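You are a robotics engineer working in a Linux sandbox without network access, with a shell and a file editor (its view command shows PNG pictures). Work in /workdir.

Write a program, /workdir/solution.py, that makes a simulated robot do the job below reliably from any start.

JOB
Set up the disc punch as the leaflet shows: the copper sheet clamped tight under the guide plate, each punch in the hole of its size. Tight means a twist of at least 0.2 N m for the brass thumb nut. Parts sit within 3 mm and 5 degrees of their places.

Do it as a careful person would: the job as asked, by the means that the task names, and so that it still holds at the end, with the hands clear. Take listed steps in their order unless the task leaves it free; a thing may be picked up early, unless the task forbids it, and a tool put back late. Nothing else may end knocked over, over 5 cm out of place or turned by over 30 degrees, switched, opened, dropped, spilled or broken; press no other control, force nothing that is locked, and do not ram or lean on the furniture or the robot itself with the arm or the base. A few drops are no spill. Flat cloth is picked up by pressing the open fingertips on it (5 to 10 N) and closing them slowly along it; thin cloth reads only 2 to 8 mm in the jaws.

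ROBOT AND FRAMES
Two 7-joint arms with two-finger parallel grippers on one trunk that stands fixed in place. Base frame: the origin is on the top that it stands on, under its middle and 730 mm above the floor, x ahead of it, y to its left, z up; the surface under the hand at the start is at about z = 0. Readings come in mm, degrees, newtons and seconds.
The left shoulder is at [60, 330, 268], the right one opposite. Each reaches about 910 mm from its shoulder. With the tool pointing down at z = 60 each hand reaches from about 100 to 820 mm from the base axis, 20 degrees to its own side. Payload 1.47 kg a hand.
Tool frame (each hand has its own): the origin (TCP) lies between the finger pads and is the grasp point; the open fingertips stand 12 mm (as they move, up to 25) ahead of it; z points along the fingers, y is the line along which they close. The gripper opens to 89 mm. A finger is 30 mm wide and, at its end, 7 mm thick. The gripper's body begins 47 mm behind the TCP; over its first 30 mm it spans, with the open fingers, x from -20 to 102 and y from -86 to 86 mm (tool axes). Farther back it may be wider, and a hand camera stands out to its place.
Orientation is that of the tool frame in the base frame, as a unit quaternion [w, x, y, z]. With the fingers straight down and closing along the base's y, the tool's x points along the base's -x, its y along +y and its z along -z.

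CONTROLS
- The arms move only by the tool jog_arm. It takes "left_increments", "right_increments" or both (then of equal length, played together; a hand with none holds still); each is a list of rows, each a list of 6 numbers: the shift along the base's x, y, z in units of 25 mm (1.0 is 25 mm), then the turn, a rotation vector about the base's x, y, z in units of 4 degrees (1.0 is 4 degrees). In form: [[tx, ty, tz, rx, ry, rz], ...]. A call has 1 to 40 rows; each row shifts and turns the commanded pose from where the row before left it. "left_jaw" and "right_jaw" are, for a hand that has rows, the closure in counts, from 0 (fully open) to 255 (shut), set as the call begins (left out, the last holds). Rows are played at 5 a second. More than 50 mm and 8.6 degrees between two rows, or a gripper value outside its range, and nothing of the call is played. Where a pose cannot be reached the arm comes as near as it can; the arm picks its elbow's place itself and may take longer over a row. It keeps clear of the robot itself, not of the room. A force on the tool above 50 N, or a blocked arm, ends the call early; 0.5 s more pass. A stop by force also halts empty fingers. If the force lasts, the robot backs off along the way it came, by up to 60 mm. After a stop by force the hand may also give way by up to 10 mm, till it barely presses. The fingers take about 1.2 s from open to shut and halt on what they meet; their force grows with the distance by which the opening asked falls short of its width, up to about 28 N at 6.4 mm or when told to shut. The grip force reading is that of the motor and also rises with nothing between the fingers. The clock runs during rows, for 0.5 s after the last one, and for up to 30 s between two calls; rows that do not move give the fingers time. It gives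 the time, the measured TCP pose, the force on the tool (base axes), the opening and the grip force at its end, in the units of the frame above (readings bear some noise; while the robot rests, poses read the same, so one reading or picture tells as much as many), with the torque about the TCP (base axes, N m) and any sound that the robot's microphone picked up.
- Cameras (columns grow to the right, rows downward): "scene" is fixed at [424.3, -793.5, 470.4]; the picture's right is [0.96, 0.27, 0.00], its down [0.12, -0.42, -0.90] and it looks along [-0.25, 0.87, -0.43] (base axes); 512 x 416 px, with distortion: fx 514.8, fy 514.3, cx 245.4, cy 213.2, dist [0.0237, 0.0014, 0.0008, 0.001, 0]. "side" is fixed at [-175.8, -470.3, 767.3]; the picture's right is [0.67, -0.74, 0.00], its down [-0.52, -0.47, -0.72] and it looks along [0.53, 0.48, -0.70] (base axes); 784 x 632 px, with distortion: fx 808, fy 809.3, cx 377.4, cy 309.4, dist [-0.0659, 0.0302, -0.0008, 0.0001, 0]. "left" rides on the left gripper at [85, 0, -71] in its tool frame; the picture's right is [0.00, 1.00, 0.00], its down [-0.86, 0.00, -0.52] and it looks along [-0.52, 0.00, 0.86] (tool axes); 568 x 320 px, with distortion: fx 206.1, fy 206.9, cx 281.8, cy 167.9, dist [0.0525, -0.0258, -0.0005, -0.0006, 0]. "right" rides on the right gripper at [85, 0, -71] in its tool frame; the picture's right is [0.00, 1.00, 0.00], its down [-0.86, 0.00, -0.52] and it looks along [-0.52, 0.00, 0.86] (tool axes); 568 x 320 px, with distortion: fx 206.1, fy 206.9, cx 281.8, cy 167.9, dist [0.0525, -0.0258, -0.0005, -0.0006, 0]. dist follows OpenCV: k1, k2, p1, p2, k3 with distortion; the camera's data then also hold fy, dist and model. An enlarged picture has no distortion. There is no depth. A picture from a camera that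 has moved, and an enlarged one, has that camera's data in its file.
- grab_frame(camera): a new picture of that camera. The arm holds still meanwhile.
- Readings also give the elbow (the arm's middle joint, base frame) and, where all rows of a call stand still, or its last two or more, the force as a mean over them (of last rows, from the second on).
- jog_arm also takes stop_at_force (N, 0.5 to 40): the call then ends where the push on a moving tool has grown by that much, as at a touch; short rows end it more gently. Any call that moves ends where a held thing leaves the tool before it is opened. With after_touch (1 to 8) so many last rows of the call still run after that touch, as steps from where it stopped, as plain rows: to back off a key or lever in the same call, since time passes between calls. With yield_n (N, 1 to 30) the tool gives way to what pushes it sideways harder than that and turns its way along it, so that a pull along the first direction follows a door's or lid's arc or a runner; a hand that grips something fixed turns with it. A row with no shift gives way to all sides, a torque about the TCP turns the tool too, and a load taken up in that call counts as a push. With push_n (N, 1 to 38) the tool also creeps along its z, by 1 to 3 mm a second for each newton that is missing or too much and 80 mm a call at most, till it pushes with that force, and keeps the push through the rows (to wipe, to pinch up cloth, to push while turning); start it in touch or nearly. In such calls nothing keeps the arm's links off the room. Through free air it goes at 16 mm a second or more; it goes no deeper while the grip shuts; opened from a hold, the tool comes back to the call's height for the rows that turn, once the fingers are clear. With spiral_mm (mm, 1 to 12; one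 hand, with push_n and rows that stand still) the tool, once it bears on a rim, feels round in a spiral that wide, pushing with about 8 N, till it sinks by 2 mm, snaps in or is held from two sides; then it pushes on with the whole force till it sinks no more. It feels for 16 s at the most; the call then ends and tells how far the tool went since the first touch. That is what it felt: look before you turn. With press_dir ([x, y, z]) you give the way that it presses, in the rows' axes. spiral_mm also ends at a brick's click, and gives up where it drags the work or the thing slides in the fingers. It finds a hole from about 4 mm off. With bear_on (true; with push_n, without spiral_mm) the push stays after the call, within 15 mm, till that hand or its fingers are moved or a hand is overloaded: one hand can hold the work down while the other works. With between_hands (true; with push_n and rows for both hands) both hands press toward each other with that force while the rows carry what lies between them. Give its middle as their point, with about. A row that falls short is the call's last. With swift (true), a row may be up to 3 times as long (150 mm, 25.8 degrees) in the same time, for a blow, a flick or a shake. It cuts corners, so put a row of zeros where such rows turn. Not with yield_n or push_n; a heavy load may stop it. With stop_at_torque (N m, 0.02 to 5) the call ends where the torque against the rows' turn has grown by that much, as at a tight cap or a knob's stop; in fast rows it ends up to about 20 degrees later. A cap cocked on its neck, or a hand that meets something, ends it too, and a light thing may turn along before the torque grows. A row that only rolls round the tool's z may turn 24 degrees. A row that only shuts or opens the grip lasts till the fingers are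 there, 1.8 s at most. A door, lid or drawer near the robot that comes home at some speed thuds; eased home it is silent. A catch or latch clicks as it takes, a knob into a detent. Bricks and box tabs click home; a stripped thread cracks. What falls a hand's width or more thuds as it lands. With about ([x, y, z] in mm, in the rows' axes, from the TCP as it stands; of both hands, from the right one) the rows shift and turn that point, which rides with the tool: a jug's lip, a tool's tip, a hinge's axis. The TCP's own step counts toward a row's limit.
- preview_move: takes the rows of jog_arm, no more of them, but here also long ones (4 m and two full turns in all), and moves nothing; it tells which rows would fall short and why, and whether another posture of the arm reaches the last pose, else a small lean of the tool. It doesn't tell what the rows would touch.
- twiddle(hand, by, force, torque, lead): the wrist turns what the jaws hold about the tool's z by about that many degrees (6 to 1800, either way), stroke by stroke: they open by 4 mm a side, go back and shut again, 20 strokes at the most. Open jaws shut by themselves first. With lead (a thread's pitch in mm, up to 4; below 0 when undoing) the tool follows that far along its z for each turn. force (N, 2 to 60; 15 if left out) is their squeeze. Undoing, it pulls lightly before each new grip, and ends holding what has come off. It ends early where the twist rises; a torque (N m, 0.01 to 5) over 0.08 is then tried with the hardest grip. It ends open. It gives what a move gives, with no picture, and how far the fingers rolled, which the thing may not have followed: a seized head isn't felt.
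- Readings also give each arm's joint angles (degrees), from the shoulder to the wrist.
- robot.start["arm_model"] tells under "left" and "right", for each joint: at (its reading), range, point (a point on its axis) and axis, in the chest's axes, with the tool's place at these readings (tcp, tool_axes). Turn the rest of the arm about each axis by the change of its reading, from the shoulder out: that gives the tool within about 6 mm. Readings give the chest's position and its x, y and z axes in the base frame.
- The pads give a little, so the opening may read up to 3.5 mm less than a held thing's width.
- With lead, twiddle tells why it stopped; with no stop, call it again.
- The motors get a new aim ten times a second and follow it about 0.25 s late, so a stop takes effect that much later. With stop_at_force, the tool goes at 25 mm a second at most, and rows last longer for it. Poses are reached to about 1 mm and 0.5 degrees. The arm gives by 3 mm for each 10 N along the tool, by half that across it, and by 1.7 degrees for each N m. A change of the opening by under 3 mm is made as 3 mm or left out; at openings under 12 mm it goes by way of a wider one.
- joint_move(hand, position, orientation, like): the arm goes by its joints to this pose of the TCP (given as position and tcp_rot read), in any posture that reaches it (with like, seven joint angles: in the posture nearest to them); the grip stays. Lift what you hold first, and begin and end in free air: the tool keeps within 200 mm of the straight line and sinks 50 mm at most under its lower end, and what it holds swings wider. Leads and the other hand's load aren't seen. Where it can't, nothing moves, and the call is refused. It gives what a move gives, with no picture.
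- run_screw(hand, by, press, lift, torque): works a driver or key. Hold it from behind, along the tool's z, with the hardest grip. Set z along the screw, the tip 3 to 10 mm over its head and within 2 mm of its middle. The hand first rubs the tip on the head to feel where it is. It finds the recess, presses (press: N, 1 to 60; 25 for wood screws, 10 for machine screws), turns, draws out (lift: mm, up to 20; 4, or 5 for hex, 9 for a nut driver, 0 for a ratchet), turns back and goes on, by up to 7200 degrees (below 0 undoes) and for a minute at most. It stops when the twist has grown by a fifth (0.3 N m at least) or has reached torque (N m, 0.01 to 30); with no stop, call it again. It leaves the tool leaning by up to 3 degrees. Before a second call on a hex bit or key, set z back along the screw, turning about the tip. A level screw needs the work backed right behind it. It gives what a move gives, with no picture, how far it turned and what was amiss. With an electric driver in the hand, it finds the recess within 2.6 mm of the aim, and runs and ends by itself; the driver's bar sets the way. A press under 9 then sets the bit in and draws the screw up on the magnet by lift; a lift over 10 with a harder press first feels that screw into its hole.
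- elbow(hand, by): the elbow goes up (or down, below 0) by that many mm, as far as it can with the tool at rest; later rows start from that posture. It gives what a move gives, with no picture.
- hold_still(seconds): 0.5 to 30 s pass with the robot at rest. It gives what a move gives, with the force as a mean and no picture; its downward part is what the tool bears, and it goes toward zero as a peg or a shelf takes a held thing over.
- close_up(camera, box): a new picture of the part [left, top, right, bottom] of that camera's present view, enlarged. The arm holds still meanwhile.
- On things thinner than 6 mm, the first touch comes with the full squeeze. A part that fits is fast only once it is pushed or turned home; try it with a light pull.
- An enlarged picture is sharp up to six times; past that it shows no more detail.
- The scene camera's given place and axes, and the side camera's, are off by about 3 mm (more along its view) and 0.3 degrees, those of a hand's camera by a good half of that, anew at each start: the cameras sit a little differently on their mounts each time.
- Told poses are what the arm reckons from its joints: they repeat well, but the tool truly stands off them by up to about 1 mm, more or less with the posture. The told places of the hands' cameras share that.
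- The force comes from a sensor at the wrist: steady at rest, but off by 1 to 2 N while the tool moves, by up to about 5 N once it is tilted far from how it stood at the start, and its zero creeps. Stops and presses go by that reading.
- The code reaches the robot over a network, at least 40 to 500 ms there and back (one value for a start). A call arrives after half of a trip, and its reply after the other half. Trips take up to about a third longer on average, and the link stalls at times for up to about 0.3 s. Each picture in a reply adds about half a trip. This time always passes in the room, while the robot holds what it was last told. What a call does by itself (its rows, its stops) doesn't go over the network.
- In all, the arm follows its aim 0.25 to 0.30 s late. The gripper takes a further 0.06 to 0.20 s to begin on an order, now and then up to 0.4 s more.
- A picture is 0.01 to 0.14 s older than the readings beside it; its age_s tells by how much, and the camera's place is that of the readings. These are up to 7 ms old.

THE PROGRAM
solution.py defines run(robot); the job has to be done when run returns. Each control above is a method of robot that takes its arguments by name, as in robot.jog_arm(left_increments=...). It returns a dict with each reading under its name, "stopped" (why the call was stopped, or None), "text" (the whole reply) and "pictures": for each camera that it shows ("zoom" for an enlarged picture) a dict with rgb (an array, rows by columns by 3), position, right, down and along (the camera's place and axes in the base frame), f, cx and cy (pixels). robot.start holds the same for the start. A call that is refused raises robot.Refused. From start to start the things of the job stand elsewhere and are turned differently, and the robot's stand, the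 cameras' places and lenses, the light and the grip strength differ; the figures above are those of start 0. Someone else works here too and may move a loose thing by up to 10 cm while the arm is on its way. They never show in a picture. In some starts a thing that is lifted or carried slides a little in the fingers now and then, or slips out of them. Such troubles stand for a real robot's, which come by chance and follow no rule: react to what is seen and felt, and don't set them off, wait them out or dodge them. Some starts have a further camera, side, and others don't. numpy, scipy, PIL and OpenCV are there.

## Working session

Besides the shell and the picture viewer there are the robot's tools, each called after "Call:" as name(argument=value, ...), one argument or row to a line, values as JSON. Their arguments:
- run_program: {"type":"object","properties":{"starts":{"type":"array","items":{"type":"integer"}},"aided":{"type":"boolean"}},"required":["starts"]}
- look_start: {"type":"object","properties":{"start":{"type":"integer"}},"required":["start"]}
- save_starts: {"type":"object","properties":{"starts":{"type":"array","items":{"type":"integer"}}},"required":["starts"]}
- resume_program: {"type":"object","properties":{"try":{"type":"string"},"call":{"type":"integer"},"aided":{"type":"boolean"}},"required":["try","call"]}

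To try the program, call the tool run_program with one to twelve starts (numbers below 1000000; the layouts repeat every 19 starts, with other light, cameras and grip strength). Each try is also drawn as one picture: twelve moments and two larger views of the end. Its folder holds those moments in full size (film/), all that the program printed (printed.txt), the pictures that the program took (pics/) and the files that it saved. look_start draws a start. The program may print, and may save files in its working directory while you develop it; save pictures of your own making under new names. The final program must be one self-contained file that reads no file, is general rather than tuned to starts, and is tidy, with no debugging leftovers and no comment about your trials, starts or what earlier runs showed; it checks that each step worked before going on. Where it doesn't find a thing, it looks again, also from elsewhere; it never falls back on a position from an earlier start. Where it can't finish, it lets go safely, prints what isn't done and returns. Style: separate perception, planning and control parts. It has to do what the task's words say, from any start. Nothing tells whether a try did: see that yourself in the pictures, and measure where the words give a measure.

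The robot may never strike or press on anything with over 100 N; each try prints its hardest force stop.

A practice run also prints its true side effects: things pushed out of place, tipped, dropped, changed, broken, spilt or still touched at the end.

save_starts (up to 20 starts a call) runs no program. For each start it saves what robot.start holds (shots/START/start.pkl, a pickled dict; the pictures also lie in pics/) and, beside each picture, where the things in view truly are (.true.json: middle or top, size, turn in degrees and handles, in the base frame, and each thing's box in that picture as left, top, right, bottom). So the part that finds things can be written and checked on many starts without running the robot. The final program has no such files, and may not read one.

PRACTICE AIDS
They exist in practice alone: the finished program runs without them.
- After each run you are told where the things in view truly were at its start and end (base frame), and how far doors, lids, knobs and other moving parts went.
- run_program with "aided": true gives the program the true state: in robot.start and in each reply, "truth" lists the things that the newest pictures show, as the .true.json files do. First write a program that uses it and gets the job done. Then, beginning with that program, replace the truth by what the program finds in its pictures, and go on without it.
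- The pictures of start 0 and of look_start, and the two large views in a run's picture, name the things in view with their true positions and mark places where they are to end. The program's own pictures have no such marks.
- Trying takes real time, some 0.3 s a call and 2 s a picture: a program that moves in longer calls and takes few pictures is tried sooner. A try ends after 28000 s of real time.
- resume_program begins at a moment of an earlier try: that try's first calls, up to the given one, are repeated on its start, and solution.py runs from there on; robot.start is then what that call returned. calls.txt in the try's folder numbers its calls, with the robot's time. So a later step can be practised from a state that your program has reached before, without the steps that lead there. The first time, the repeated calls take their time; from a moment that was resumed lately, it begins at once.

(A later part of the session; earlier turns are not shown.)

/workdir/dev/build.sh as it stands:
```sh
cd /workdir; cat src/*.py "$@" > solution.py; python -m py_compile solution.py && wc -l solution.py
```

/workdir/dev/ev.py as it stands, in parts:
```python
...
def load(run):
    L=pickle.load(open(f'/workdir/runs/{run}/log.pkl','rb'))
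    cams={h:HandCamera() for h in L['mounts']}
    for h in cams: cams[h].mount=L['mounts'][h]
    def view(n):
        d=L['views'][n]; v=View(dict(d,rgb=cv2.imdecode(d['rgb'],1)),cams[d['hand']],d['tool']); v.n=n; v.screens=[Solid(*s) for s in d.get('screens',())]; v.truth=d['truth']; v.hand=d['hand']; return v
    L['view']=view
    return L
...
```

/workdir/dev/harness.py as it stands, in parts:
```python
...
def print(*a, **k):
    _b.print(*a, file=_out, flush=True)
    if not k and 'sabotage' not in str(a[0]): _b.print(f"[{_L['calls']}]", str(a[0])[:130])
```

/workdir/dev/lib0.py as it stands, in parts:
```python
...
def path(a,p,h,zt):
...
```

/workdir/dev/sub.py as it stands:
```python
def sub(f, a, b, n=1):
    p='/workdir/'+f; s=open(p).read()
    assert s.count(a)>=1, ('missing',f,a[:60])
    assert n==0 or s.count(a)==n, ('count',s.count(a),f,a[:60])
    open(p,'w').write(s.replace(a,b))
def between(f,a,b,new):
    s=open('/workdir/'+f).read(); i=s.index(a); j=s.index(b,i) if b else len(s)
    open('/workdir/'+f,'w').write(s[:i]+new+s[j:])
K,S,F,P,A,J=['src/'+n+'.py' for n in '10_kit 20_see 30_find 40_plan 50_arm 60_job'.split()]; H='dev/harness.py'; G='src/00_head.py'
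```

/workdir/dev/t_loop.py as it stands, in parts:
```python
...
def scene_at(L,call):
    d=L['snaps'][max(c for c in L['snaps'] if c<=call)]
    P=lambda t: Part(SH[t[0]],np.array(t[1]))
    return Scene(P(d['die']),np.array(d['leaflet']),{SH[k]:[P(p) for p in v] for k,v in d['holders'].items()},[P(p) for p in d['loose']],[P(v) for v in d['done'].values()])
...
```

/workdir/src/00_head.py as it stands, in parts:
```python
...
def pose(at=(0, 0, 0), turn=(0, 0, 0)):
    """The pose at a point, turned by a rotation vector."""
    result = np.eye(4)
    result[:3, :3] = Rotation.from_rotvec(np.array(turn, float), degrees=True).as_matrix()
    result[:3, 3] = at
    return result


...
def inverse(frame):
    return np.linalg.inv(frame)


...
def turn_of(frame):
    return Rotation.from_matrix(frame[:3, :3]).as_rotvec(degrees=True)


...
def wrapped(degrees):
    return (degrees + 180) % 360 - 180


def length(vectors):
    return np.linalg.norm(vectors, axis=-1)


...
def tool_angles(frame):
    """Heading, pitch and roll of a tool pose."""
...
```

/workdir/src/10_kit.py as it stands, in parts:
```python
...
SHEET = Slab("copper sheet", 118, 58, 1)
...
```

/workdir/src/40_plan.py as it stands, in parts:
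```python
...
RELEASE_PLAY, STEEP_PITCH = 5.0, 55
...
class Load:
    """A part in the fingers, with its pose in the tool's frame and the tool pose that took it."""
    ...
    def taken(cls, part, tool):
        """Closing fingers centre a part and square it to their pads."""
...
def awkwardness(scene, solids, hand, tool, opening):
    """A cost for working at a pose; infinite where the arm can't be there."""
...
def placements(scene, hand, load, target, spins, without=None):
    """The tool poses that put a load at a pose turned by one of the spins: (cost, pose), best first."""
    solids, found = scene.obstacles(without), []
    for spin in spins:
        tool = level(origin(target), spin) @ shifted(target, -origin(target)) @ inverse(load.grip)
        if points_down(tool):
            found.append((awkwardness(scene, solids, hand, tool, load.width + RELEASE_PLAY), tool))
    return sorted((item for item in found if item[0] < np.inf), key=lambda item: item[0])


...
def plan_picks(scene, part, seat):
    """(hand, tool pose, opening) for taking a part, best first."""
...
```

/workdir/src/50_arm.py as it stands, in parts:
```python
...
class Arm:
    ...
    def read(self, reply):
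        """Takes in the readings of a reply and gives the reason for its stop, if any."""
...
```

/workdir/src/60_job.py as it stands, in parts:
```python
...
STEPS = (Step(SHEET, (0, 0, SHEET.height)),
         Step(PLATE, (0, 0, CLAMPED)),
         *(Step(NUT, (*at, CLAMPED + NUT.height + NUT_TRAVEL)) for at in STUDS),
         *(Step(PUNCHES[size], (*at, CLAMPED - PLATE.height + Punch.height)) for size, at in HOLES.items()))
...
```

```bash
cd /workdir && cat > dev/t_sheet.py <<'E'
__name__='x'
exec(open('/workdir/dev/t_loop.py').read())
exec(open('/workdir/src/60_job.py').read().split('def field_of_view')[0])
import os
if not os.path.exists('/tmp/snaps.pkl'):
    S={}
    for f in sorted(glob.glob('/workdir/runs/0[2-5]*/log.pkl'))[::-1]:
        n=int(f.split('start')[1].split('/')[0])%19
        if n in S: continue
        L=pickle.load(open(f,'rb'))
        if isinstance(L,dict) and L.get('snaps'):
            c=min(L['snaps'])
            if not L['snaps'][c]['done'] and len(L['snaps'][c]['loose'])==11: S[n]=(dict(snaps=L['snaps'],leaflet=L['leaflet']),c)
    pickle.dump(S,open('/tmp/snaps.pkl','wb'))
S=pickle.load(open('/tmp/snaps.pkl','rb'))
for n in sorted(S):
    sc=scene_at(*S[n]); part=next(p for p in sc.loose if p.shape is SHEET); seat=sc.die.pose@pose(STEPS[0].place); out=[]
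    for h,t,o in itertools.islice(plan_picks(sc,part,seat),3):
        ld=Load.taken(part,t); pl=placements(sc,h,ld,seat,(0,180),part)
        out.append(f"{h[0]} h{tool_angles(t)[0]:.0f} p{tool_angles(t)[1]:.0f} "+','.join(f"{wrapped(tool_angles(x)[0]-tool_angles(t)[0]):.0f}:{c:.1f}" for c,x in pl))
    print(n,' | '.join(out),flush=True)
E
python dev/t_sheet.py
```

```text
0 l h70 p0 20:1.8,-160:3.5 | l h-110 p0 -160:1.8,20:3.5 | l h70 p-15 20:2.1,-160:2.9
1 l h95 p-0 -5:1.8,175:3.4 | r h-85 p-0 -5:1.8,175:3.0 | l h-85 p-0 175:1.8,-5:3.4
2 r h-100 p0 10:1.8,-170:3.0 | l h80 p0 10:1.8,-170:3.3 | r h-100 p0 10:3.2,-170:4.5
3 l h100 p0 -10:2.0,170:3.2 | r h-80 p-0 -10:2.0,170:2.9 | l h100 p-15 170:2.5
4 l h60 p-25 -150:2.2,30:5.3 | l h60 p-35 -150:1.9 | l h60 p-25 -150:2.2,30:2.6
5 l h115 p-0 -25:2.2,155:3.4 | l h115 p15 -25:1.8 | r h-65 p-0 -25:2.2,155:3.2
7 l h65 p-0 25:1.8,-155:3.0 | l h-115 p0 -155:1.8,25:3.0 | r h-115 p0 25:1.8,-155:2.7
8 l h95 p-15 -5:1.8,175:2.7 | l h95 p-15 -5:1.8,175:2.7 | l h95 p-25 -5:2.1,175:2.2
9 l h110 p0 -20:1.8,160:3.0 | r h-70 p-0 -20:1.8,160:2.7 | l h110 p0 -20:1.8,160:3.0
10 l h115 p-0 -25:1.9,155:3.1 | r h-65 p-0 -25:1.9,155:2.8 | r h-65 p15 -25:2.1
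11 l h100 p-15 -10:1.8,170:2.9 | l h100 p-25 -10:1.9,170:2.3 | l h100 p-15 -10:1.8,170:2.9
12 l h90 p0 0:1.8,-180:3.4 | r h-90 p0 0:1.8,-180:3.0 | l h-90 p0 -180:1.8,0:3.4
13 l h100 p0 -10:1.8,170:3.9 | r h-80 p-0 -10:1.8,170:2.8 | l h100 p0 -10:1.8,170:3.9
14 l h80 p0 10:1.8,-170:3.0 | l h-100 p0 -170:1.8,10:3.0 | r h-100 p0 10:1.8,-170:2.7
16 l h85 p-0 5:2.1,-175:3.4 | r h-95 p-0 5:1.8,-175:2.6 | l h-95 p-0 -175:2.1,5:3.4
17 l h105 p0 -15:1.8,165:3.0 | r h-75 p0 -15:1.8,165:2.7 | l h105 p0 -15:1.8,165:3.0
18 l h85 p-0 5:3.1,-175:4.3 | r h-95 p-0 5:3.1,-175:4.0 | l h-95 p-0 -175:3.1,5:4.3
```

```bash
cd /workdir && python - <<'E'
exec(open('/workdir/dev/sub.py').read())
sub(P,"""            found.append((awkwardness(scene, solids, hand, tool, load.width + RELEASE_PLAY), tool))
""","""            cost = awkwardness(scene, solids, hand, tool, load.width + RELEASE_PLAY)
            if load.shape is SHEET:  # it is held lightly, so it is swung as little as may be
                cost += length(turn_of(tool @ inverse(load.source))) / 30
            found.append((cost, tool))
""")
E
python dev/t_sheet.py | cut -c1-110; cat dev/_cfg.py dev/sabot.py dev/only_slabs.py; for r in 035_start20 036_start20; do echo $r; cat runs/$r/printed.txt | cut -c1-150; done
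```

```text
0 l h70 p0 20:2.5,-160:8.8 | l h70 p-15 20:2.8,-160:8.2 | l h70 p0 20:2.5,-160:8.8
1 l h95 p-0 -5:1.9,175:9.2 | r h-85 p-0 -5:2.0,175:8.9 | l h95 p-0 -5:1.9,175:9.2
2 r h-100 p0 10:2.1,-170:8.7 | l h80 p0 10:2.1,-170:9.0 | r h-100 p0 10:3.5,-170:10.1
3 l h100 p0 -10:2.3,170:8.9 | r h-80 p-0 -10:2.3,170:8.6 | l h100 p0 -10:1.7,170:8.2
4 l h60 p-25 30:3.6,-150:7.2 | l h60 p-25 30:6.3,-150:7.2 | l h60 p-35 30:4.7,-150:6.9
5 l h115 p-0 -25:3.1,155:8.6 | l h115 p15 -25:2.7 | r h-65 p-0 -25:3.1,155:8.3
7 l h65 p-0 25:2.6,-155:8.2 | r h-115 p0 25:2.6,-155:7.9 | l h65 p-0 25:2.6,-155:8.2
8 l h95 p-15 -5:1.9,175:8.5 | l h95 p-15 -5:1.9,175:8.5 | l h95 p-25 -5:2.3,175:8.0
9 l h110 p0 -20:2.5,160:8.3 | r h-70 p-0 -20:2.5,160:8.1 | l h110 p0 -20:2.5,160:8.3
10 l h115 p-0 -25:2.7,155:8.3 | r h-65 p-0 -25:2.7,155:8.0 | r h-65 p15 -25:2.9
11 l h100 p-15 -10:2.1,170:8.6 | l h100 p-25 -10:2.2,170:7.9 | l h100 p-15 -10:2.1,170:8.6
12 l h90 p0 0:1.8,-180:9.4 | r h-90 p0 0:1.8,-180:9.0 | l h90 p0 0:1.8,-180:9.4
13 l h100 p0 -10:2.1,170:9.5 | r h-80 p-0 -10:2.1,170:8.5 | l h100 p0 -10:2.1,170:9.5
14 l h80 p0 10:2.1,-170:8.7 | r h-100 p0 10:2.1,-170:8.4 | l h80 p0 10:2.1,-170:8.7
16 l h85 p-0 5:2.3,-175:9.3 | r h-95 p-0 5:2.0,-175:8.4 | l h85 p-0 5:2.3,-175:9.3
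17 l h105 p0 -15:2.3,165:8.5 | r h-75 p0 -15:2.3,165:8.2 | l h105 p0 -15:2.3,165:8.5
18 l h85 p-0 5:3.2,-175:10.1 | r h-95 p-0 5:3.2,-175:9.8 | l h85 p-0 5:2.3,-175:9.2
_DROP=lambda i,rng: i>=2 and rng.random()<(0.8 if i<4 else 0.4); _SEED=2; _REAR=6; _MAX=1900

# ---------------- sabotage: drops parts ----------------
SETBACKS_ALLOWED = 22
_S = dict(rng=None, dropped=set(), step=None, plan=None)
_DROP = globals().get('_DROP', lambda i, rng: rng.random() < (0.7 if i < 2 else 0.5))
def _let_go(arm, where):
    load, arm.load = arm.load, None
    _say('SABOTAGE', load.shape.name, where, _T(arm.tool))
    return load
_pick0 = Job.pick
def _pick(j, part, step):
    if _S['rng'] is None: _S['rng'] = np.random.default_rng(int(abs(j.scene.die.top[0]) * 1e4) + globals().get('_SEED', 0))
    if not _pick0(j, part, step): return False
    rng = _S['rng']
    if step not in _S['dropped']:
        _S['dropped'].add(step)
        if STEPS.index(step) == globals().get('_REAR'):
            h = j.arm.hand
            for k in range(30):
                T = arm_pose(h, rng.uniform(190, 260), -SIDES[h] * rng.uniform(108 - k / 2, 140 - k), j.arm.tool[2, 3] + 20, 180, rng.choice([0, -12, -25]))
                if j.travel(T):
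                    load = _let_go(j.arm, 'rear'); j.arm.jog([], rest=4, opening=load.width + 8)
                    raise Setback('sabotage')
            _say('no way to the rear')
        elif _DROP(STEPS.index(step), rng):
            if rng.random() < 0.3:
                load = _let_go(j.arm, 'lift'); j.arm.jog([], rest=4, opening=load.width + 4)
                raise Setback('sabotage')
            _S['plan'] = rng.uniform(0.05, 0.9)
    return True
Job.pick = _pick
_move0 = Arm.move
def _move(a, poses, **k):
    if a.load and _S['plan'] and len(poses) > 2:
        n = max(1, int(_S['plan'] * (len(poses) - 1))); _S['plan'] = None
        _move0(a, poses[:n], **k)
        load = _let_go(a, f'route {n}/{len(poses)}')
        if isinstance(load.shape, Slab): a.jog([], rest=4, opening=load.width + 4)
        else: a.jog(poses[n:n + 3], opening=load.width + 4)
        raise Setback('sabotage')
    return _move0(a, poses, **k)
Arm.move = _move
_inst1 = Job.install
def _inst2(j, step):
    global STEPS
    try: _inst1(j, step)
    except Unfinished as e:
        print('GIVEUP ' + str(e))
        if isinstance(step.shape, Slab): raise
        j.free_hand(); _S.setdefault('skip', set()).add(step)
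def _inst3(j, step):
    if step not in _S.get('skip', ()): _inst2(j, step)
Job.install = _inst3
Job.tighten = lambda j: setattr(j, 'tight', True)
_ltd = Job.left_to_do
Job.left_to_do = lambda j: _ltd(j)[len(_S.get('skip', ())):]

_inst_o = Job.install
def _inst_only(j, step):
    if not isinstance(step.shape, Slab): raise Unfinished('test over')
    _inst_o(j, step)
Job.install = _inst_only
035_start20
6 2.4 0 26.4 25.9 z27.6 w57.5 f8.3 Fz5.2 -> z31.4 w57.5 f7.2 Fz-0.7  [275.0, 187.0, 20.0] 0
12 2.4 0 26.5 25.2 z27.1 w58.0 f9.1 Fz13.6 -> z28.5 w58.0 f9.4 Fz-1.0  [271.0, 187.0, 18.0] 1
25 2.4 0 26.5 20.6 z21.3 w66.4 f21.9 Fz25.4 -> z27.7 w57.5 f8.6 Fz6.8  [268.0, 187.0, 20.0] 7
12 4.5 0 33.9 31.0 z31.1 w56.4 f8.3 Fz12.1 -> z31.4 w55.2 f2.5 Fz5.8  [270.0, 185.0, 17.0] 0
25 4.5 0 27.4 27.8 z26.9 w56.8 f9.6 Fz25.1 -> z27.9 w55.2 f0.0 Fz2.5 e is now the measured one [274.0, 183.0, 17.0] 0
12 2.4 20 34.4 28.5 z30.9 w56.8 f5.6 Fz16.7 -> z33.1 w55.6 f0.4 Fz-0.5 e is now the measured one [299.0, 184.0, 35.0] 90
25 2.4 20 30.2 25.1 z25.3 w67.6 f25.8 Fz37.5 -> z32.8 w56.0 f0.2 Fz-0.1 e is now the measured one [295.0, 184.0, 35.0] 95
25 4.5 20 30.0 27.3 z29.0 w60.8 f24.0 Fz26.7 -> z32.5 w54.0 f0.1 Fz1.6 e is now the measured one [293.0, 186.0, 35.0] 88
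25 7 0 26.5 24.7 z28.0 w53.6 f9.8 Fz26.4 -> z29.0 w50.0 f0.3 Fz2.7 e is now the measured one [292.0, 186.0, 35.0] 91
[116] The disc punch is set up.
[123] cpu 3s
036_start20
6 2.4 0 20.2 20.3 z21.3 w58.0 f8.7 Fz5.8 -> z30.1 w58.0 f8.2 Fz-1.0  [390.0, 62.0, 14.0] 5
12 2.4 0 20.4 20.3 z21.5 w58.0 f8.8 Fz13.1 -> z27.3 w58.0 f7.9 Fz-0.7  [388.0, 64.0, 12.0] 5
25 2.4 0 20.2 19.3 z21.1 w58.4 f10.9 Fz24.9 -> z22.7 w58.0 f9.6 Fz-1.0  [387.0, 65.0, 7.0] 5
12 4.5 0 20.1 19.6 z21.2 w58.0 f16.4 Fz12.0 -> z27.2 w58.0 f16.1 Fz-1.0  [385.0, 64.0, 11.0] 5
25 4.5 0 20.4 19.4 z21.3 w58.0 f15.7 Fz25.0 -> z22.3 w58.0 f15.7 Fz-0.7  [385.0, 64.0, 7.0] 5
12 2.4 20 24.2 24.1 z25.4 w57.3 f3.9 Fz13.3 -> z31.6 w56.8 f3.7 Fz-1.0  [383.0, 64.0, 11.0] 11
25 2.4 20 24.3 23.8 z25.2 w57.5 f8.7 Fz25.9 -> z26.6 w55.2 f2.0 Fz1.4  [381.0, 65.0, 6.0] 11
25 4.5 20 24.3 23.5 z25.4 w57.3 f13.6 Fz25.9 -> z27.0 w54.7 f0.2 Fz2.5 e is now the measured one [380.0, 71.0, 5.0] 9
25 7 0 20.3 19.6 z22.4 w54.0 f14.0 Fz24.0 -> z24.5 w50.4 f3.8 Fz6.8  [379.0, 74.0, 6.0] 11
[111] The disc punch is set up.
[118] cpu 2s
```

```bash
cd /workdir && cmp solution.py dev/solution_v051.txt && echo "solution.py = v051"; cat src/*.py | diff - dev/solution_v051.txt; ls runs | tail -2
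```

```text
solution.py = v051
1182,1185c1182
<             cost = awkwardness(scene, solids, hand, tool, load.width + RELEASE_PLAY)
<             if load.shape is SHEET:  # it is held lightly, so it is swung as little as may be
<                 cost += length(turn_of(tool @ inverse(load.source))) / 30
<             found.append((cost, tool))
---
>             found.append((awkwardness(scene, solids, hand, tool, load.width + RELEASE_PLAY), tool))
051_start68
051_start69
```

```bash
cd /workdir && printf '\n_DROP=lambda i,rng: i==0; _SEED=5; _MAX=480\n' > dev/_cfg.py && sh dev/build.sh dev/harness.py dev/_cfg.py dev/sabot.py dev/only_slabs.py
```

```text
2182 solution.py
```

Call:
run_program(
  starts=[22,24,26,35,42],
  aided=true,
)

```text
start 22: the program ran to its end; ended at 568 s after 262 calls; force stops 0; side effects: none; picture: runs/052_start22/film.png
truly, at the start (base frame, mm): copper sheet middle [241.0, 154.0, 17.0], turned -81.0 degrees; guide plate middle [340.0, 169.0, 21.0], turned -81.0 degrees; ten millimetre punch middle [306.0, -236.0, 35.0], turned -90.0 degrees; twelve millimetre punch middle [305.0, -308.0, 35.0], turned -90.0 degrees; fourteen millimetre punch middle [305.0, -272.0, 35.0], turned -90.0 degrees; sixteen millimetre punch middle [491.0, -50.0, 30.0], turned -68.0 degrees; nineteen millimetre punch middle [461.0, -317.0, 30.0], turned 74.0 degrees; twenty-two millimetre punch middle [219.0, -71.0, 30.0], turned 69.0 degrees; twenty-five millimetre punch middle [340.0, -70.0, 30.0], turned -126.0 degrees; brass thumb nut middle [193.0, -285.0, 9.0], turned 133.0 degrees; brass thumb nut middle [343.0, 37.0, 9.0], turned -120.0 degrees; blue t-shirt middle [388.0, -548.0, 27.0], its own corners (two of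 the hem, then the upper outer ends) [[437.0, -493.0, 39.0], [438.0, -644.0, 6.0], [292.0, -563.0, 5.0], [420.0, -474.0, 31.0]], the middle of its top edge [433.0, -482.0, 6.0], 25% lying open; punch stand middle [329.0, -254.0, 10.0], turned -90.0 degrees; shirt tray middle [290.0, -556.0, 20.0], turned -90.0 degrees; plate rest middle [291.0, 162.0, 8.0], turned -81.0 degrees; purple t-shirt middle [197.0, -565.0, 24.0], its own corners (two of the hem, then the upper outer ends) [[152.0, -543.0, 5.0], [184.0, -547.0, 6.0], [135.0, -534.0, 7.0], [227.0, -619.0, 5.0]], the middle of its top edge [204.0, -496.0, 6.0], 28% lying open
truly, at the end (base frame, mm): copper sheet middle [418.0, -48.0, 27.0], turned -90.0 degrees; guide plate middle [418.0, -48.0, 33.0], turned -90.0 degrees; ten millimetre punch middle [306.0, -236.0, 35.0], turned -90.0 degrees; twelve millimetre punch middle [305.0, -308.0, 35.0], turned -90.0 degrees; fourteen millimetre punch middle [305.0, -272.0, 35.0], turned -90.0 degrees; sixteen millimetre punch middle [491.0, -50.0, 30.0], turned -68.0 degrees; nineteen millimetre punch middle [461.0, -317.0, 30.0], turned 74.0 degrees; twenty-two millimetre punch middle [219.0, -71.0, 30.0], turned 69.0 degrees; twenty-five millimetre punch middle [340.0, -70.0, 30.0], turned -126.0 degrees; brass thumb nut middle [193.0, -285.0, 9.0], turned 133.0 degrees; brass thumb nut middle [343.0, 37.0, 9.0], turned -120.0 degrees; purple t-shirt middle [197.0, -565.0, 24.0], its own corners (two of the hem, then the upper outer ends) [[152.0, -543.0, 5.0], [184.0, -547.0, 6.0], [135.0, -534.0, 7.0], [227.0, -619.0, 5.0]], the middle of its top edge [204.0, -496.0, 6.0], 28% lying open; shirt tray middle [290.0, -556.0, 20.0], turned -90.0 degrees; gold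 end ball middle [290.0, 542.0, 7.0], turned -90.0 degrees; blue t-shirt middle [388.0, -548.0, 27.0], its own corners (two of the hem, then the upper outer ends) [[437.0, -493.0, 39.0], [438.0, -644.0, 6.0], [292.0, -563.0, 5.0], [420.0, -474.0, 31.0]], the middle of its top edge [433.0, -482.0, 6.0], 25% lying open; gold end ball middle [294.0, 484.0, 7.0], turned -90.0 degrees
[151] Setback: the copper sheet left the fingers.
[257] Stopped, since test over. Not done: put on the thumb nut, put on the thumb nut, put on the 25 mm punch, put on the 22 mm punch, pu
[262] cpu 27s

start 24: the program ran to its end; ended at 360 s after 197 calls; force stops 0; side effects: none; picture: runs/052_start24/film.png
truly, at the start (base frame, mm): copper sheet middle [304.0, 188.0, 17.0], turned -66.0 degrees; guide plate middle [396.0, 228.0, 21.0], turned -66.0 degrees; ten millimetre punch middle [354.0, -245.0, 35.0], turned -90.0 degrees; twelve millimetre punch middle [354.0, -317.0, 35.0], turned -90.0 degrees; fourteen millimetre punch middle [354.0, -281.0, 35.0], turned -90.0 degrees; sixteen millimetre punch middle [445.0, -188.0, 30.0], turned 110.0 degrees; nineteen millimetre punch middle [268.0, -110.0, 30.0], turned 3.0 degrees; twenty-two millimetre punch middle [343.0, -70.0, 30.0], turned 108.0 degrees; twenty-five millimetre punch middle [227.0, -175.0, 30.0], turned 171.0 degrees; brass thumb nut middle [243.0, -242.0, 9.0], turned -173.0 degrees; brass thumb nut middle [330.0, -21.0, 9.0], turned 75.0 degrees; punch leaflet middle [580.0, -134.0, 133.0], turned -86.0 degrees; punch stand middle [378.0, -263.0, 10.0], turned -90.0 degrees; blue t-shirt middle [388.0, -548.0, 27.0], its own corners (two of the hem, then the upper outer ends) [[437.0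, -493.0, 39.0], [438.0, -644.0, 6.0], [292.0, -563.0, 5.0], [420.0, -474.0, 31.0]], the middle of its top edge [433.0, -482.0, 6.0], 25% lying open; plate rest middle [350.0, 208.0, 8.0], turned -66.0 degrees; shirt tray middle [290.0, -556.0, 20.0], turned -90.0 degrees
truly, at the end (base frame, mm): copper sheet middle [418.0, -48.0, 27.0], turned -90.0 degrees; guide plate middle [418.0, -48.0, 33.0], turned -90.0 degrees; ten millimetre punch middle [354.0, -245.0, 35.0], turned -90.0 degrees; twelve millimetre punch middle [354.0, -317.0, 35.0], turned -90.0 degrees; fourteen millimetre punch middle [354.0, -281.0, 35.0], turned -90.0 degrees; sixteen millimetre punch middle [445.0, -188.0, 30.0], turned 110.0 degrees; nineteen millimetre punch middle [268.0, -110.0, 30.0], turned 3.0 degrees; twenty-two millimetre punch middle [343.0, -70.0, 30.0], turned 108.0 degrees; twenty-five millimetre punch middle [227.0, -175.0, 30.0], turned 171.0 degrees; brass thumb nut middle [243.0, -242.0, 9.0], turned -173.0 degrees; brass thumb nut middle [330.0, -21.0, 9.0], turned 75.0 degrees; purple t-shirt middle [197.0, -565.0, 24.0], its own corners (two of the hem, then the upper outer ends) [[152.0, -543.0, 5.0], [184.0, -547.0, 6.0], [135.0, -534.0, 7.0], [227.0, -619.0, 5.0]], the middle of its top edge [204.0, -496.0, 6.0], 28% lying open; shirt tray middle [290.0, -556.0, 20.0], turned -90.0 degrees; gold end ball middle [290.0, 542.0, 7.0], turned -90.0 degrees; blue t-shirt middle [388.0, -548.0, 27.0], its own corners (two of the hem, then the upper outer ends) [[437.0, -493.0, 39.0], [438.0, -644.0, 6.0], [292.0, -563.0, 5.0], [420.0, -474.0, 31.0]], the middle of its top edge [433.0, -482.0, 6.0], 25% lying open; gold end ball middle [294.0, 484.0, 7.0], turned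 -90.0 degrees
[192] Stopped, since test over. Not done: put on the thumb nut, put on the thumb nut, put on the 25 mm punch, put on the 22 mm punch, pu
[197] cpu 26s

start 26: the program ran to its end; ended at 410 s after 205 calls; force stops 0; side effects: none; picture: runs/052_start26/film.png
truly, at the start (base frame, mm): copper sheet middle [305.0, 189.0, 17.0], turned -117.0 degrees; guide plate middle [394.0, 143.0, 21.0], turned -117.0 degrees; ten millimetre punch middle [345.0, -246.0, 35.0], turned -96.0 degrees; twelve millimetre punch middle [337.0, -318.0, 35.0], turned -96.0 degrees; fourteen millimetre punch middle [341.0, -282.0, 35.0], turned -96.0 degrees; sixteen millimetre punch middle [312.0, -89.0, 30.0], turned 1.0 degrees; nineteen millimetre punch middle [466.0, -220.0, 30.0], turned 163.0 degrees; twenty-two millimetre punch middle [230.0, -227.0, 30.0], turned 151.0 degrees; twenty-five millimetre punch middle [252.0, -85.0, 30.0], turned -144.0 degrees; brass thumb nut middle [509.0, 190.0, 9.0], turned -81.0 degrees; brass thumb nut middle [250.0, -38.0, 9.0], turned -84.0 degrees; blue t-shirt middle [388.0, -548.0, 27.0], its own corners (two of the hem, then the upper outer ends) [[437.0, -493.0, 39.0], [438.0, -644.0, 6.0], [292.0, -563.0, 5.0], [420.0, -474.0, 31.0]], the middle of its top edge [433.0, -482.0, 6.0], 25% lying open; punch stand middle [367.0, -267.0, 10.0], turned -96.0 degrees; shirt tray middle [290.0, -556.0, 20.0], turned -90.0 degrees; purple t-shirt middle [197.0, -565.0, 24.0], its own corners (two of the hem, then the upper outer ends) [[152.0, -543.0, 5.0], [184.0, -547.0, 6.0], [135.0, -534.0, 7.0], [227.0, -619.0, 5.0]], the middle of its top edge [204.0, -496.0, 6.0], 28% lying open; plate rest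 middle [350.0, 166.0, 8.0], turned -117.0 degrees
truly, at the end (base frame, mm): copper sheet middle [418.0, -48.0, 27.0], turned -90.0 degrees; guide plate middle [418.0, -48.0, 33.0], turned -90.0 degrees; ten millimetre punch middle [345.0, -246.0, 35.0], turned -96.0 degrees; twelve millimetre punch middle [337.0, -318.0, 35.0], turned -96.0 degrees; fourteen millimetre punch middle [341.0, -282.0, 35.0], turned -96.0 degrees; sixteen millimetre punch middle [312.0, -89.0, 30.0], turned 1.0 degrees; nineteen millimetre punch middle [466.0, -220.0, 30.0], turned 163.0 degrees; twenty-two millimetre punch middle [230.0, -227.0, 30.0], turned 151.0 degrees; twenty-five millimetre punch middle [252.0, -85.0, 30.0], turned -144.0 degrees; brass thumb nut middle [509.0, 190.0, 9.0], turned -81.0 degrees; brass thumb nut middle [250.0, -38.0, 9.0], turned -84.0 degrees; purple t-shirt middle [197.0, -565.0, 24.0], its own corners (two of the hem, then the upper outer ends) [[152.0, -543.0, 5.0], [184.0, -547.0, 6.0], [135.0, -534.0, 7.0], [227.0, -619.0, 5.0]], the middle of its top edge [204.0, -496.0, 6.0], 28% lying open; shirt tray middle [290.0, -556.0, 20.0], turned -90.0 degrees; gold end ball middle [290.0, 542.0, 7.0], turned -90.0 degrees; blue t-shirt middle [388.0, -548.0, 27.0], its own corners (two of the hem, then the upper outer ends) [[437.0, -493.0, 39.0], [438.0, -644.0, 6.0], [292.0, -563.0, 5.0], [420.0, -474.0, 31.0]], the middle of its top edge [433.0, -482.0, 6.0], 25% lying open; gold end ball middle [294.0, 484.0, 7.0], turned -90.0 degrees
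[200] Stopped, since test over. Not done: put on the thumb nut, put on the thumb nut, put on the 25 mm punch, put on the 22 mm punch, pu
[205] cpu 20s

start 35: the program ran to its end; ended at 381 s after 206 calls; force stops 0; side effects: none; picture: runs/052_start35/film.png
truly, at the start (base frame, mm): copper sheet middle [360.0, 147.0, 17.0], turned -94.0 degrees; guide plate middle [460.0, 141.0, 21.0], turned -94.0 degrees; ten millimetre punch middle [426.0, -315.0, 35.0], turned -81.0 degrees; twelve millimetre punch middle [437.0, -387.0, 35.0], turned -81.0 degrees; fourteen millimetre punch middle [431.0, -351.0, 35.0], turned -81.0 degrees; sixteen millimetre punch middle [403.0, 27.0, 30.0], turned 29.0 degrees; nineteen millimetre punch middle [366.0, -354.0, 30.0], turned -123.0 degrees; twenty-two millimetre punch middle [316.0, 22.0, 30.0], turned 13.0 degrees; twenty-five millimetre punch middle [183.0, -91.0, 30.0], turned -66.0 degrees; brass thumb nut middle [253.0, -165.0, 9.0], turned -140.0 degrees; brass thumb nut middle [295.0, -40.0, 9.0], turned 150.0 degrees; punch leaflet middle [632.0, -98.0, 133.0], turned -90.0 degrees; blue t-shirt middle [388.0, -598.0, 27.0], its own corners (two of the hem, then the upper outer ends) [[437.0, -543.0, 39.0], [438.0, -694.0, 6.0], [292.0, -613.0, 5.0], [420.0, -524.0, 31.0]], the middle of its top edge [433.0, -532.0, 6.0], 25% lying open; punch stand middle [452.0, -329.0, 10.0], turned -81.0 degrees; plate rest middle [410.0, 144.0, 8.0], turned -94.0 degrees; shirt tray middle [290.0, -606.0, 20.0], turned -90.0 degrees
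truly, at the end (base frame, mm): copper sheet middle [418.0, -98.0, 27.0], turned -90.0 degrees; guide plate middle [418.0, -98.0, 33.0], turned -90.0 degrees; ten millimetre punch middle [426.0, -315.0, 35.0], turned -81.0 degrees; twelve millimetre punch middle [437.0, -387.0, 35.0], turned -81.0 degrees; fourteen millimetre punch middle [431.0, -351.0, 35.0], turned -81.0 degrees; sixteen millimetre punch middle [403.0, 27.0, 30.0], turned 29.0 degrees; nineteen millimetre punch middle [366.0, -354.0, 30.0], turned -123.0 degrees; twenty-two millimetre punch middle [316.0, 22.0, 30.0], turned 13.0 degrees; twenty-five millimetre punch middle [183.0, -91.0, 30.0], turned -66.0 degrees; brass thumb nut middle [253.0, -165.0, 9.0], turned -140.0 degrees; brass thumb nut middle [295.0, -40.0, 9.0], turned 150.0 degrees; purple t-shirt middle [197.0, -615.0, 24.0], its own corners (two of the hem, then the upper outer ends) [[152.0, -593.0, 5.0], [184.0, -597.0, 6.0], [135.0, -584.0, 7.0], [227.0, -669.0, 5.0]], the middle of its top edge [204.0, -546.0, 6.0], 28% lying open; shirt tray middle [290.0, -606.0, 20.0], turned -90.0 degrees; gold end ball middle [290.0, 492.0, 7.0], turned -90.0 degrees; blue t-shirt middle [388.0, -598.0, 27.0], its own corners (two of the hem, then the upper outer ends) [[437.0, -543.0, 39.0], [438.0, -694.0, 6.0], [292.0, -613.0, 5.0], [420.0, -524.0, 31.0]], the middle of its top edge [433.0, -532.0, 6.0], 25% lying open; gold end ball middle [294.0, 434.0, 7.0], turned -90.0 degrees
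[201] Stopped, since test over. Not done: put on the thumb nut, put on the thumb nut, put on the 25 mm punch, put on the 22 mm punch, pu
[206] cpu 19s

start 42: the program ran to its end; ended at 388 s after 198 calls; force stops 0; side effects: none; picture: runs/052_start42/film.png
truly, at the start (base frame, mm): copper sheet middle [184.0, 202.0, 17.0], turned -122.0 degrees; guide plate middle [269.0, 150.0, 21.0], turned -122.0 degrees; ten millimetre punch middle [297.0, -272.0, 35.0], turned -80.0 degrees; twelve millimetre punch middle [310.0, -342.0, 35.0], turned -80.0 degrees; fourteen millimetre punch middle [303.0, -307.0, 35.0], turned -80.0 degrees; sixteen millimetre punch middle [173.0, 54.0, 30.0], turned -75.0 degrees; nineteen millimetre punch middle [400.0, -65.0, 30.0], turned -77.0 degrees; twenty-two millimetre punch middle [104.0, -28.0, 30.0], turned -32.0 degrees; twenty-five millimetre punch middle [197.0, -126.0, 30.0], turned 25.0 degrees; brass thumb nut middle [134.0, -108.0, 9.0], turned -103.0 degrees; brass thumb nut middle [377.0, 81.0, 9.0], turned -116.0 degrees; punch stand middle [324.0, -285.0, 10.0], turned -80.0 degrees; punch leaflet middle [531.0, -32.0, 133.0], turned -91.0 degrees; blue t-shirt middle [288.0, -548.0, 27.0], its own corners (two of the hem, then the upper outer ends) [[336.0, -493.0, 39.0], [338.0, -644.0, 6.0], [192.0, -563.0, 5.0], [319.0, -474.0, 31.0]], the middle of its top edge [333.0, -482.0, 6.0], 25% lying open; plate rest middle [227.0, 176.0, 8.0], turned -122.0 degrees; shirt tray middle [190.0, -556.0, 20.0], turned -90.0 degrees
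truly, at the end (base frame, mm): copper sheet middle [319.0, -49.0, 27.0], turned -90.0 degrees; guide plate middle [318.0, -48.0, 33.0], turned -90.0 degrees; ten millimetre punch middle [297.0, -272.0, 35.0], turned -80.0 degrees; twelve millimetre punch middle [310.0, -342.0, 35.0], turned -80.0 degrees; fourteen millimetre punch middle [303.0, -307.0, 35.0], turned -80.0 degrees; sixteen millimetre punch middle [173.0, 54.0, 30.0], turned -75.0 degrees; nineteen millimetre punch middle [400.0, -65.0, 30.0], turned -77.0 degrees; twenty-two millimetre punch middle [104.0, -28.0, 30.0], turned -32.0 degrees; twenty-five millimetre punch middle [197.0, -126.0, 30.0], turned 25.0 degrees; brass thumb nut middle [134.0, -108.0, 9.0], turned -103.0 degrees; brass thumb nut middle [377.0, 81.0, 9.0], turned -116.0 degrees; blue t-shirt middle [288.0, -548.0, 27.0], its own corners (two of the hem, then the upper outer ends) [[336.0, -493.0, 39.0], [338.0, -644.0, 6.0], [192.0, -563.0, 5.0], [319.0, -474.0, 31.0]], the middle of its top edge [333.0, -482.0, 6.0], 25% lying open; shirt tray middle [190.0, -556.0, 20.0], turned -90.0 degrees; gold end ball middle [190.0, 542.0, 7.0], turned -90.0 degrees; pendant bar middle [343.0, 688.0, 53.0], turned -90.0 degrees; gold end ball middle [194.0, 484.0, 7.0], turned -90.0 degrees
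[194] Stopped, since test over. Not done: put on the thumb nut, put on the thumb nut, put on the 25 mm punch, put on the 22 mm punch, pu
[198] cpu 22s
```

```bash
cd /workdir && for s in 22 24 26 35 42; do echo "== $s"; grep -h "SABOT\|identify.*copper\|^.*grip .*copper\|Setback: the" runs/052_start$s/trace.txt | cut -c1-160; done; sh dev/build.sh && python dev/lint.py; cp solution.py dev/solution_v053.txt
```

```text
== 22
[76|176] identify #1 [241.7 154.3  17. ] -> copper sheet [240.9 154.2  17.2] yaw98.8 tilt0.0 q0.88 err[-0.1  0.2 -0.3] ttilt0
[86|197] grip True left copper sheet [241.3 154.5  34. ] h99 p-0 w58.0 f4.9
[87|199] SABOTAGE copper sheet lift [241.  154.5  63.9] h99 p-0
[139|308] identify #4 [239.2 153.8  17. ] -> copper sheet [240.4 154.3  16.6] yaw100.1 tilt0.0 q0.86 err[-0.6  0.3 -0.9] ttilt0
[148|326] grip True left copper sheet [240.2 154.6  33.9] h100 p0 w58.0 f5.8
Setback: the copper sheet left the fingers.
[202|439] identify #7 [252.1 138.3  17. ] -> copper sheet [252.1 137.8  16.9] yaw98.9 tilt0.0 q0.85 err[ 0.1 -0.2 -0.6] ttilt0
[210|456] grip True left copper sheet [251.9 137.5  34.2] h99 p0 w58.0 f5.1
== 24
[77|154] identify #1 [303.7 187.8  17. ] -> copper sheet [304.4 188.2  17.1] yaw113.6 tilt0.0 q0.95 err[ 0.4  0.2 -0.4] ttilt0
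[87|169] grip True left copper sheet [303.7 188.9  34.2] h114 p0 w58.0 f5.3
[88|171] SABOTAGE copper sheet lift [304.2 188.7  63.4] h114 p0
[140|258] identify #4 [303.7 187.8  17. ] -> copper sheet [303.9 188.7  17.2] yaw113.6 tilt0.0 q0.91 err[ 0.9 -0.3 -0.3] ttilt0
[150|273] grip True left copper sheet [303.  188.8  34.2] h114 p0 w58.0 f4.8
== 26
[76|156] identify #1 [305.3 188.4  17. ] -> copper sheet [305.  188.7  17. ] yaw62.7 tilt0.0 q0.91 err[ 0.  -0.3 -0.5] ttilt0
[86|173] grip True left copper sheet [305.1 187.7  30.5] h63 p-0 w58.1 f4.2
[89|177] SABOTAGE copper sheet route 6/17 [351.4 124.2 108.2] h71 p0
[141|272] identify #4 [335.2 131.3  17. ] -> copper sheet [332.4 131.9  18.8] yaw60.2 tilt22.8 q0.87 err[-0.4 -0.2  0.4] ttilt24
[152|304] grip True right copper sheet [313.3 110.5  34.4] h-120 p1 w58.1 f5.0
== 35
[75|144] identify #1 [359.7 145.9  17. ] -> copper sheet [359.5 147.5  16.9] yaw86.1 tilt0.0 q0.97 err[-0.5  0.5 -0.6] ttilt0
[85|159] grip True left copper sheet [360.4 147.5  30.4] h86 p0 w58.1 f4.5
[88|163] SABOTAGE copper sheet route 3/17 [368.6 131.3 107.2] h86 p0
[140|250] identify #4 [368.3 130.1  17. ] -> copper sheet [367.5 130.7  17.2] yaw83.9 tilt0.0 q0.97 err[-0.5 -0.3 -0.3] ttilt0
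[153|282] grip True right copper sheet [366.4 130.5  31.1] h-96 p-0 w58.1 f3.9
== 42
[75|152] identify #1 [186.  202.9  17. ] -> copper sheet [184.4 203.5  16.4] yaw58.5 tilt0.0 q0.75 err[ 0.4  1.5 -1.1] ttilt0
[82|166] grip True left copper sheet [182.6 199.9  38.9] h58 p-25 w57.9 f4.5
[83|168] SABOTAGE copper sheet lift [182.4 199.8  68.6] h58 p-25
[135|260] identify #4 [186.  202.9  17. ] -> copper sheet [183.8 203.3  16.3] yaw58.4 tilt0.0 q0.74 err[ 0.8  1.3 -1.2] ttilt0
[142|275] grip True left copper sheet [182.5 200.   38.4] h58 p-25 w57.9 f4.5
2020 solution.py
undefined self in top
2021 lines; 0 over 110; longest 110
```

```bash
cd /workdir && sed 's/if rng.random() < 0.3:/if False:/; s/rng.uniform(0.05, 0.9)/rng.uniform(0.42, 0.85)/' dev/sabot.py > dev/sabot_late.py && sh dev/build.sh dev/harness.py dev/_cfg.py dev/sabot_late.py dev/only_slabs.py
```

```text
2182 solution.py
```

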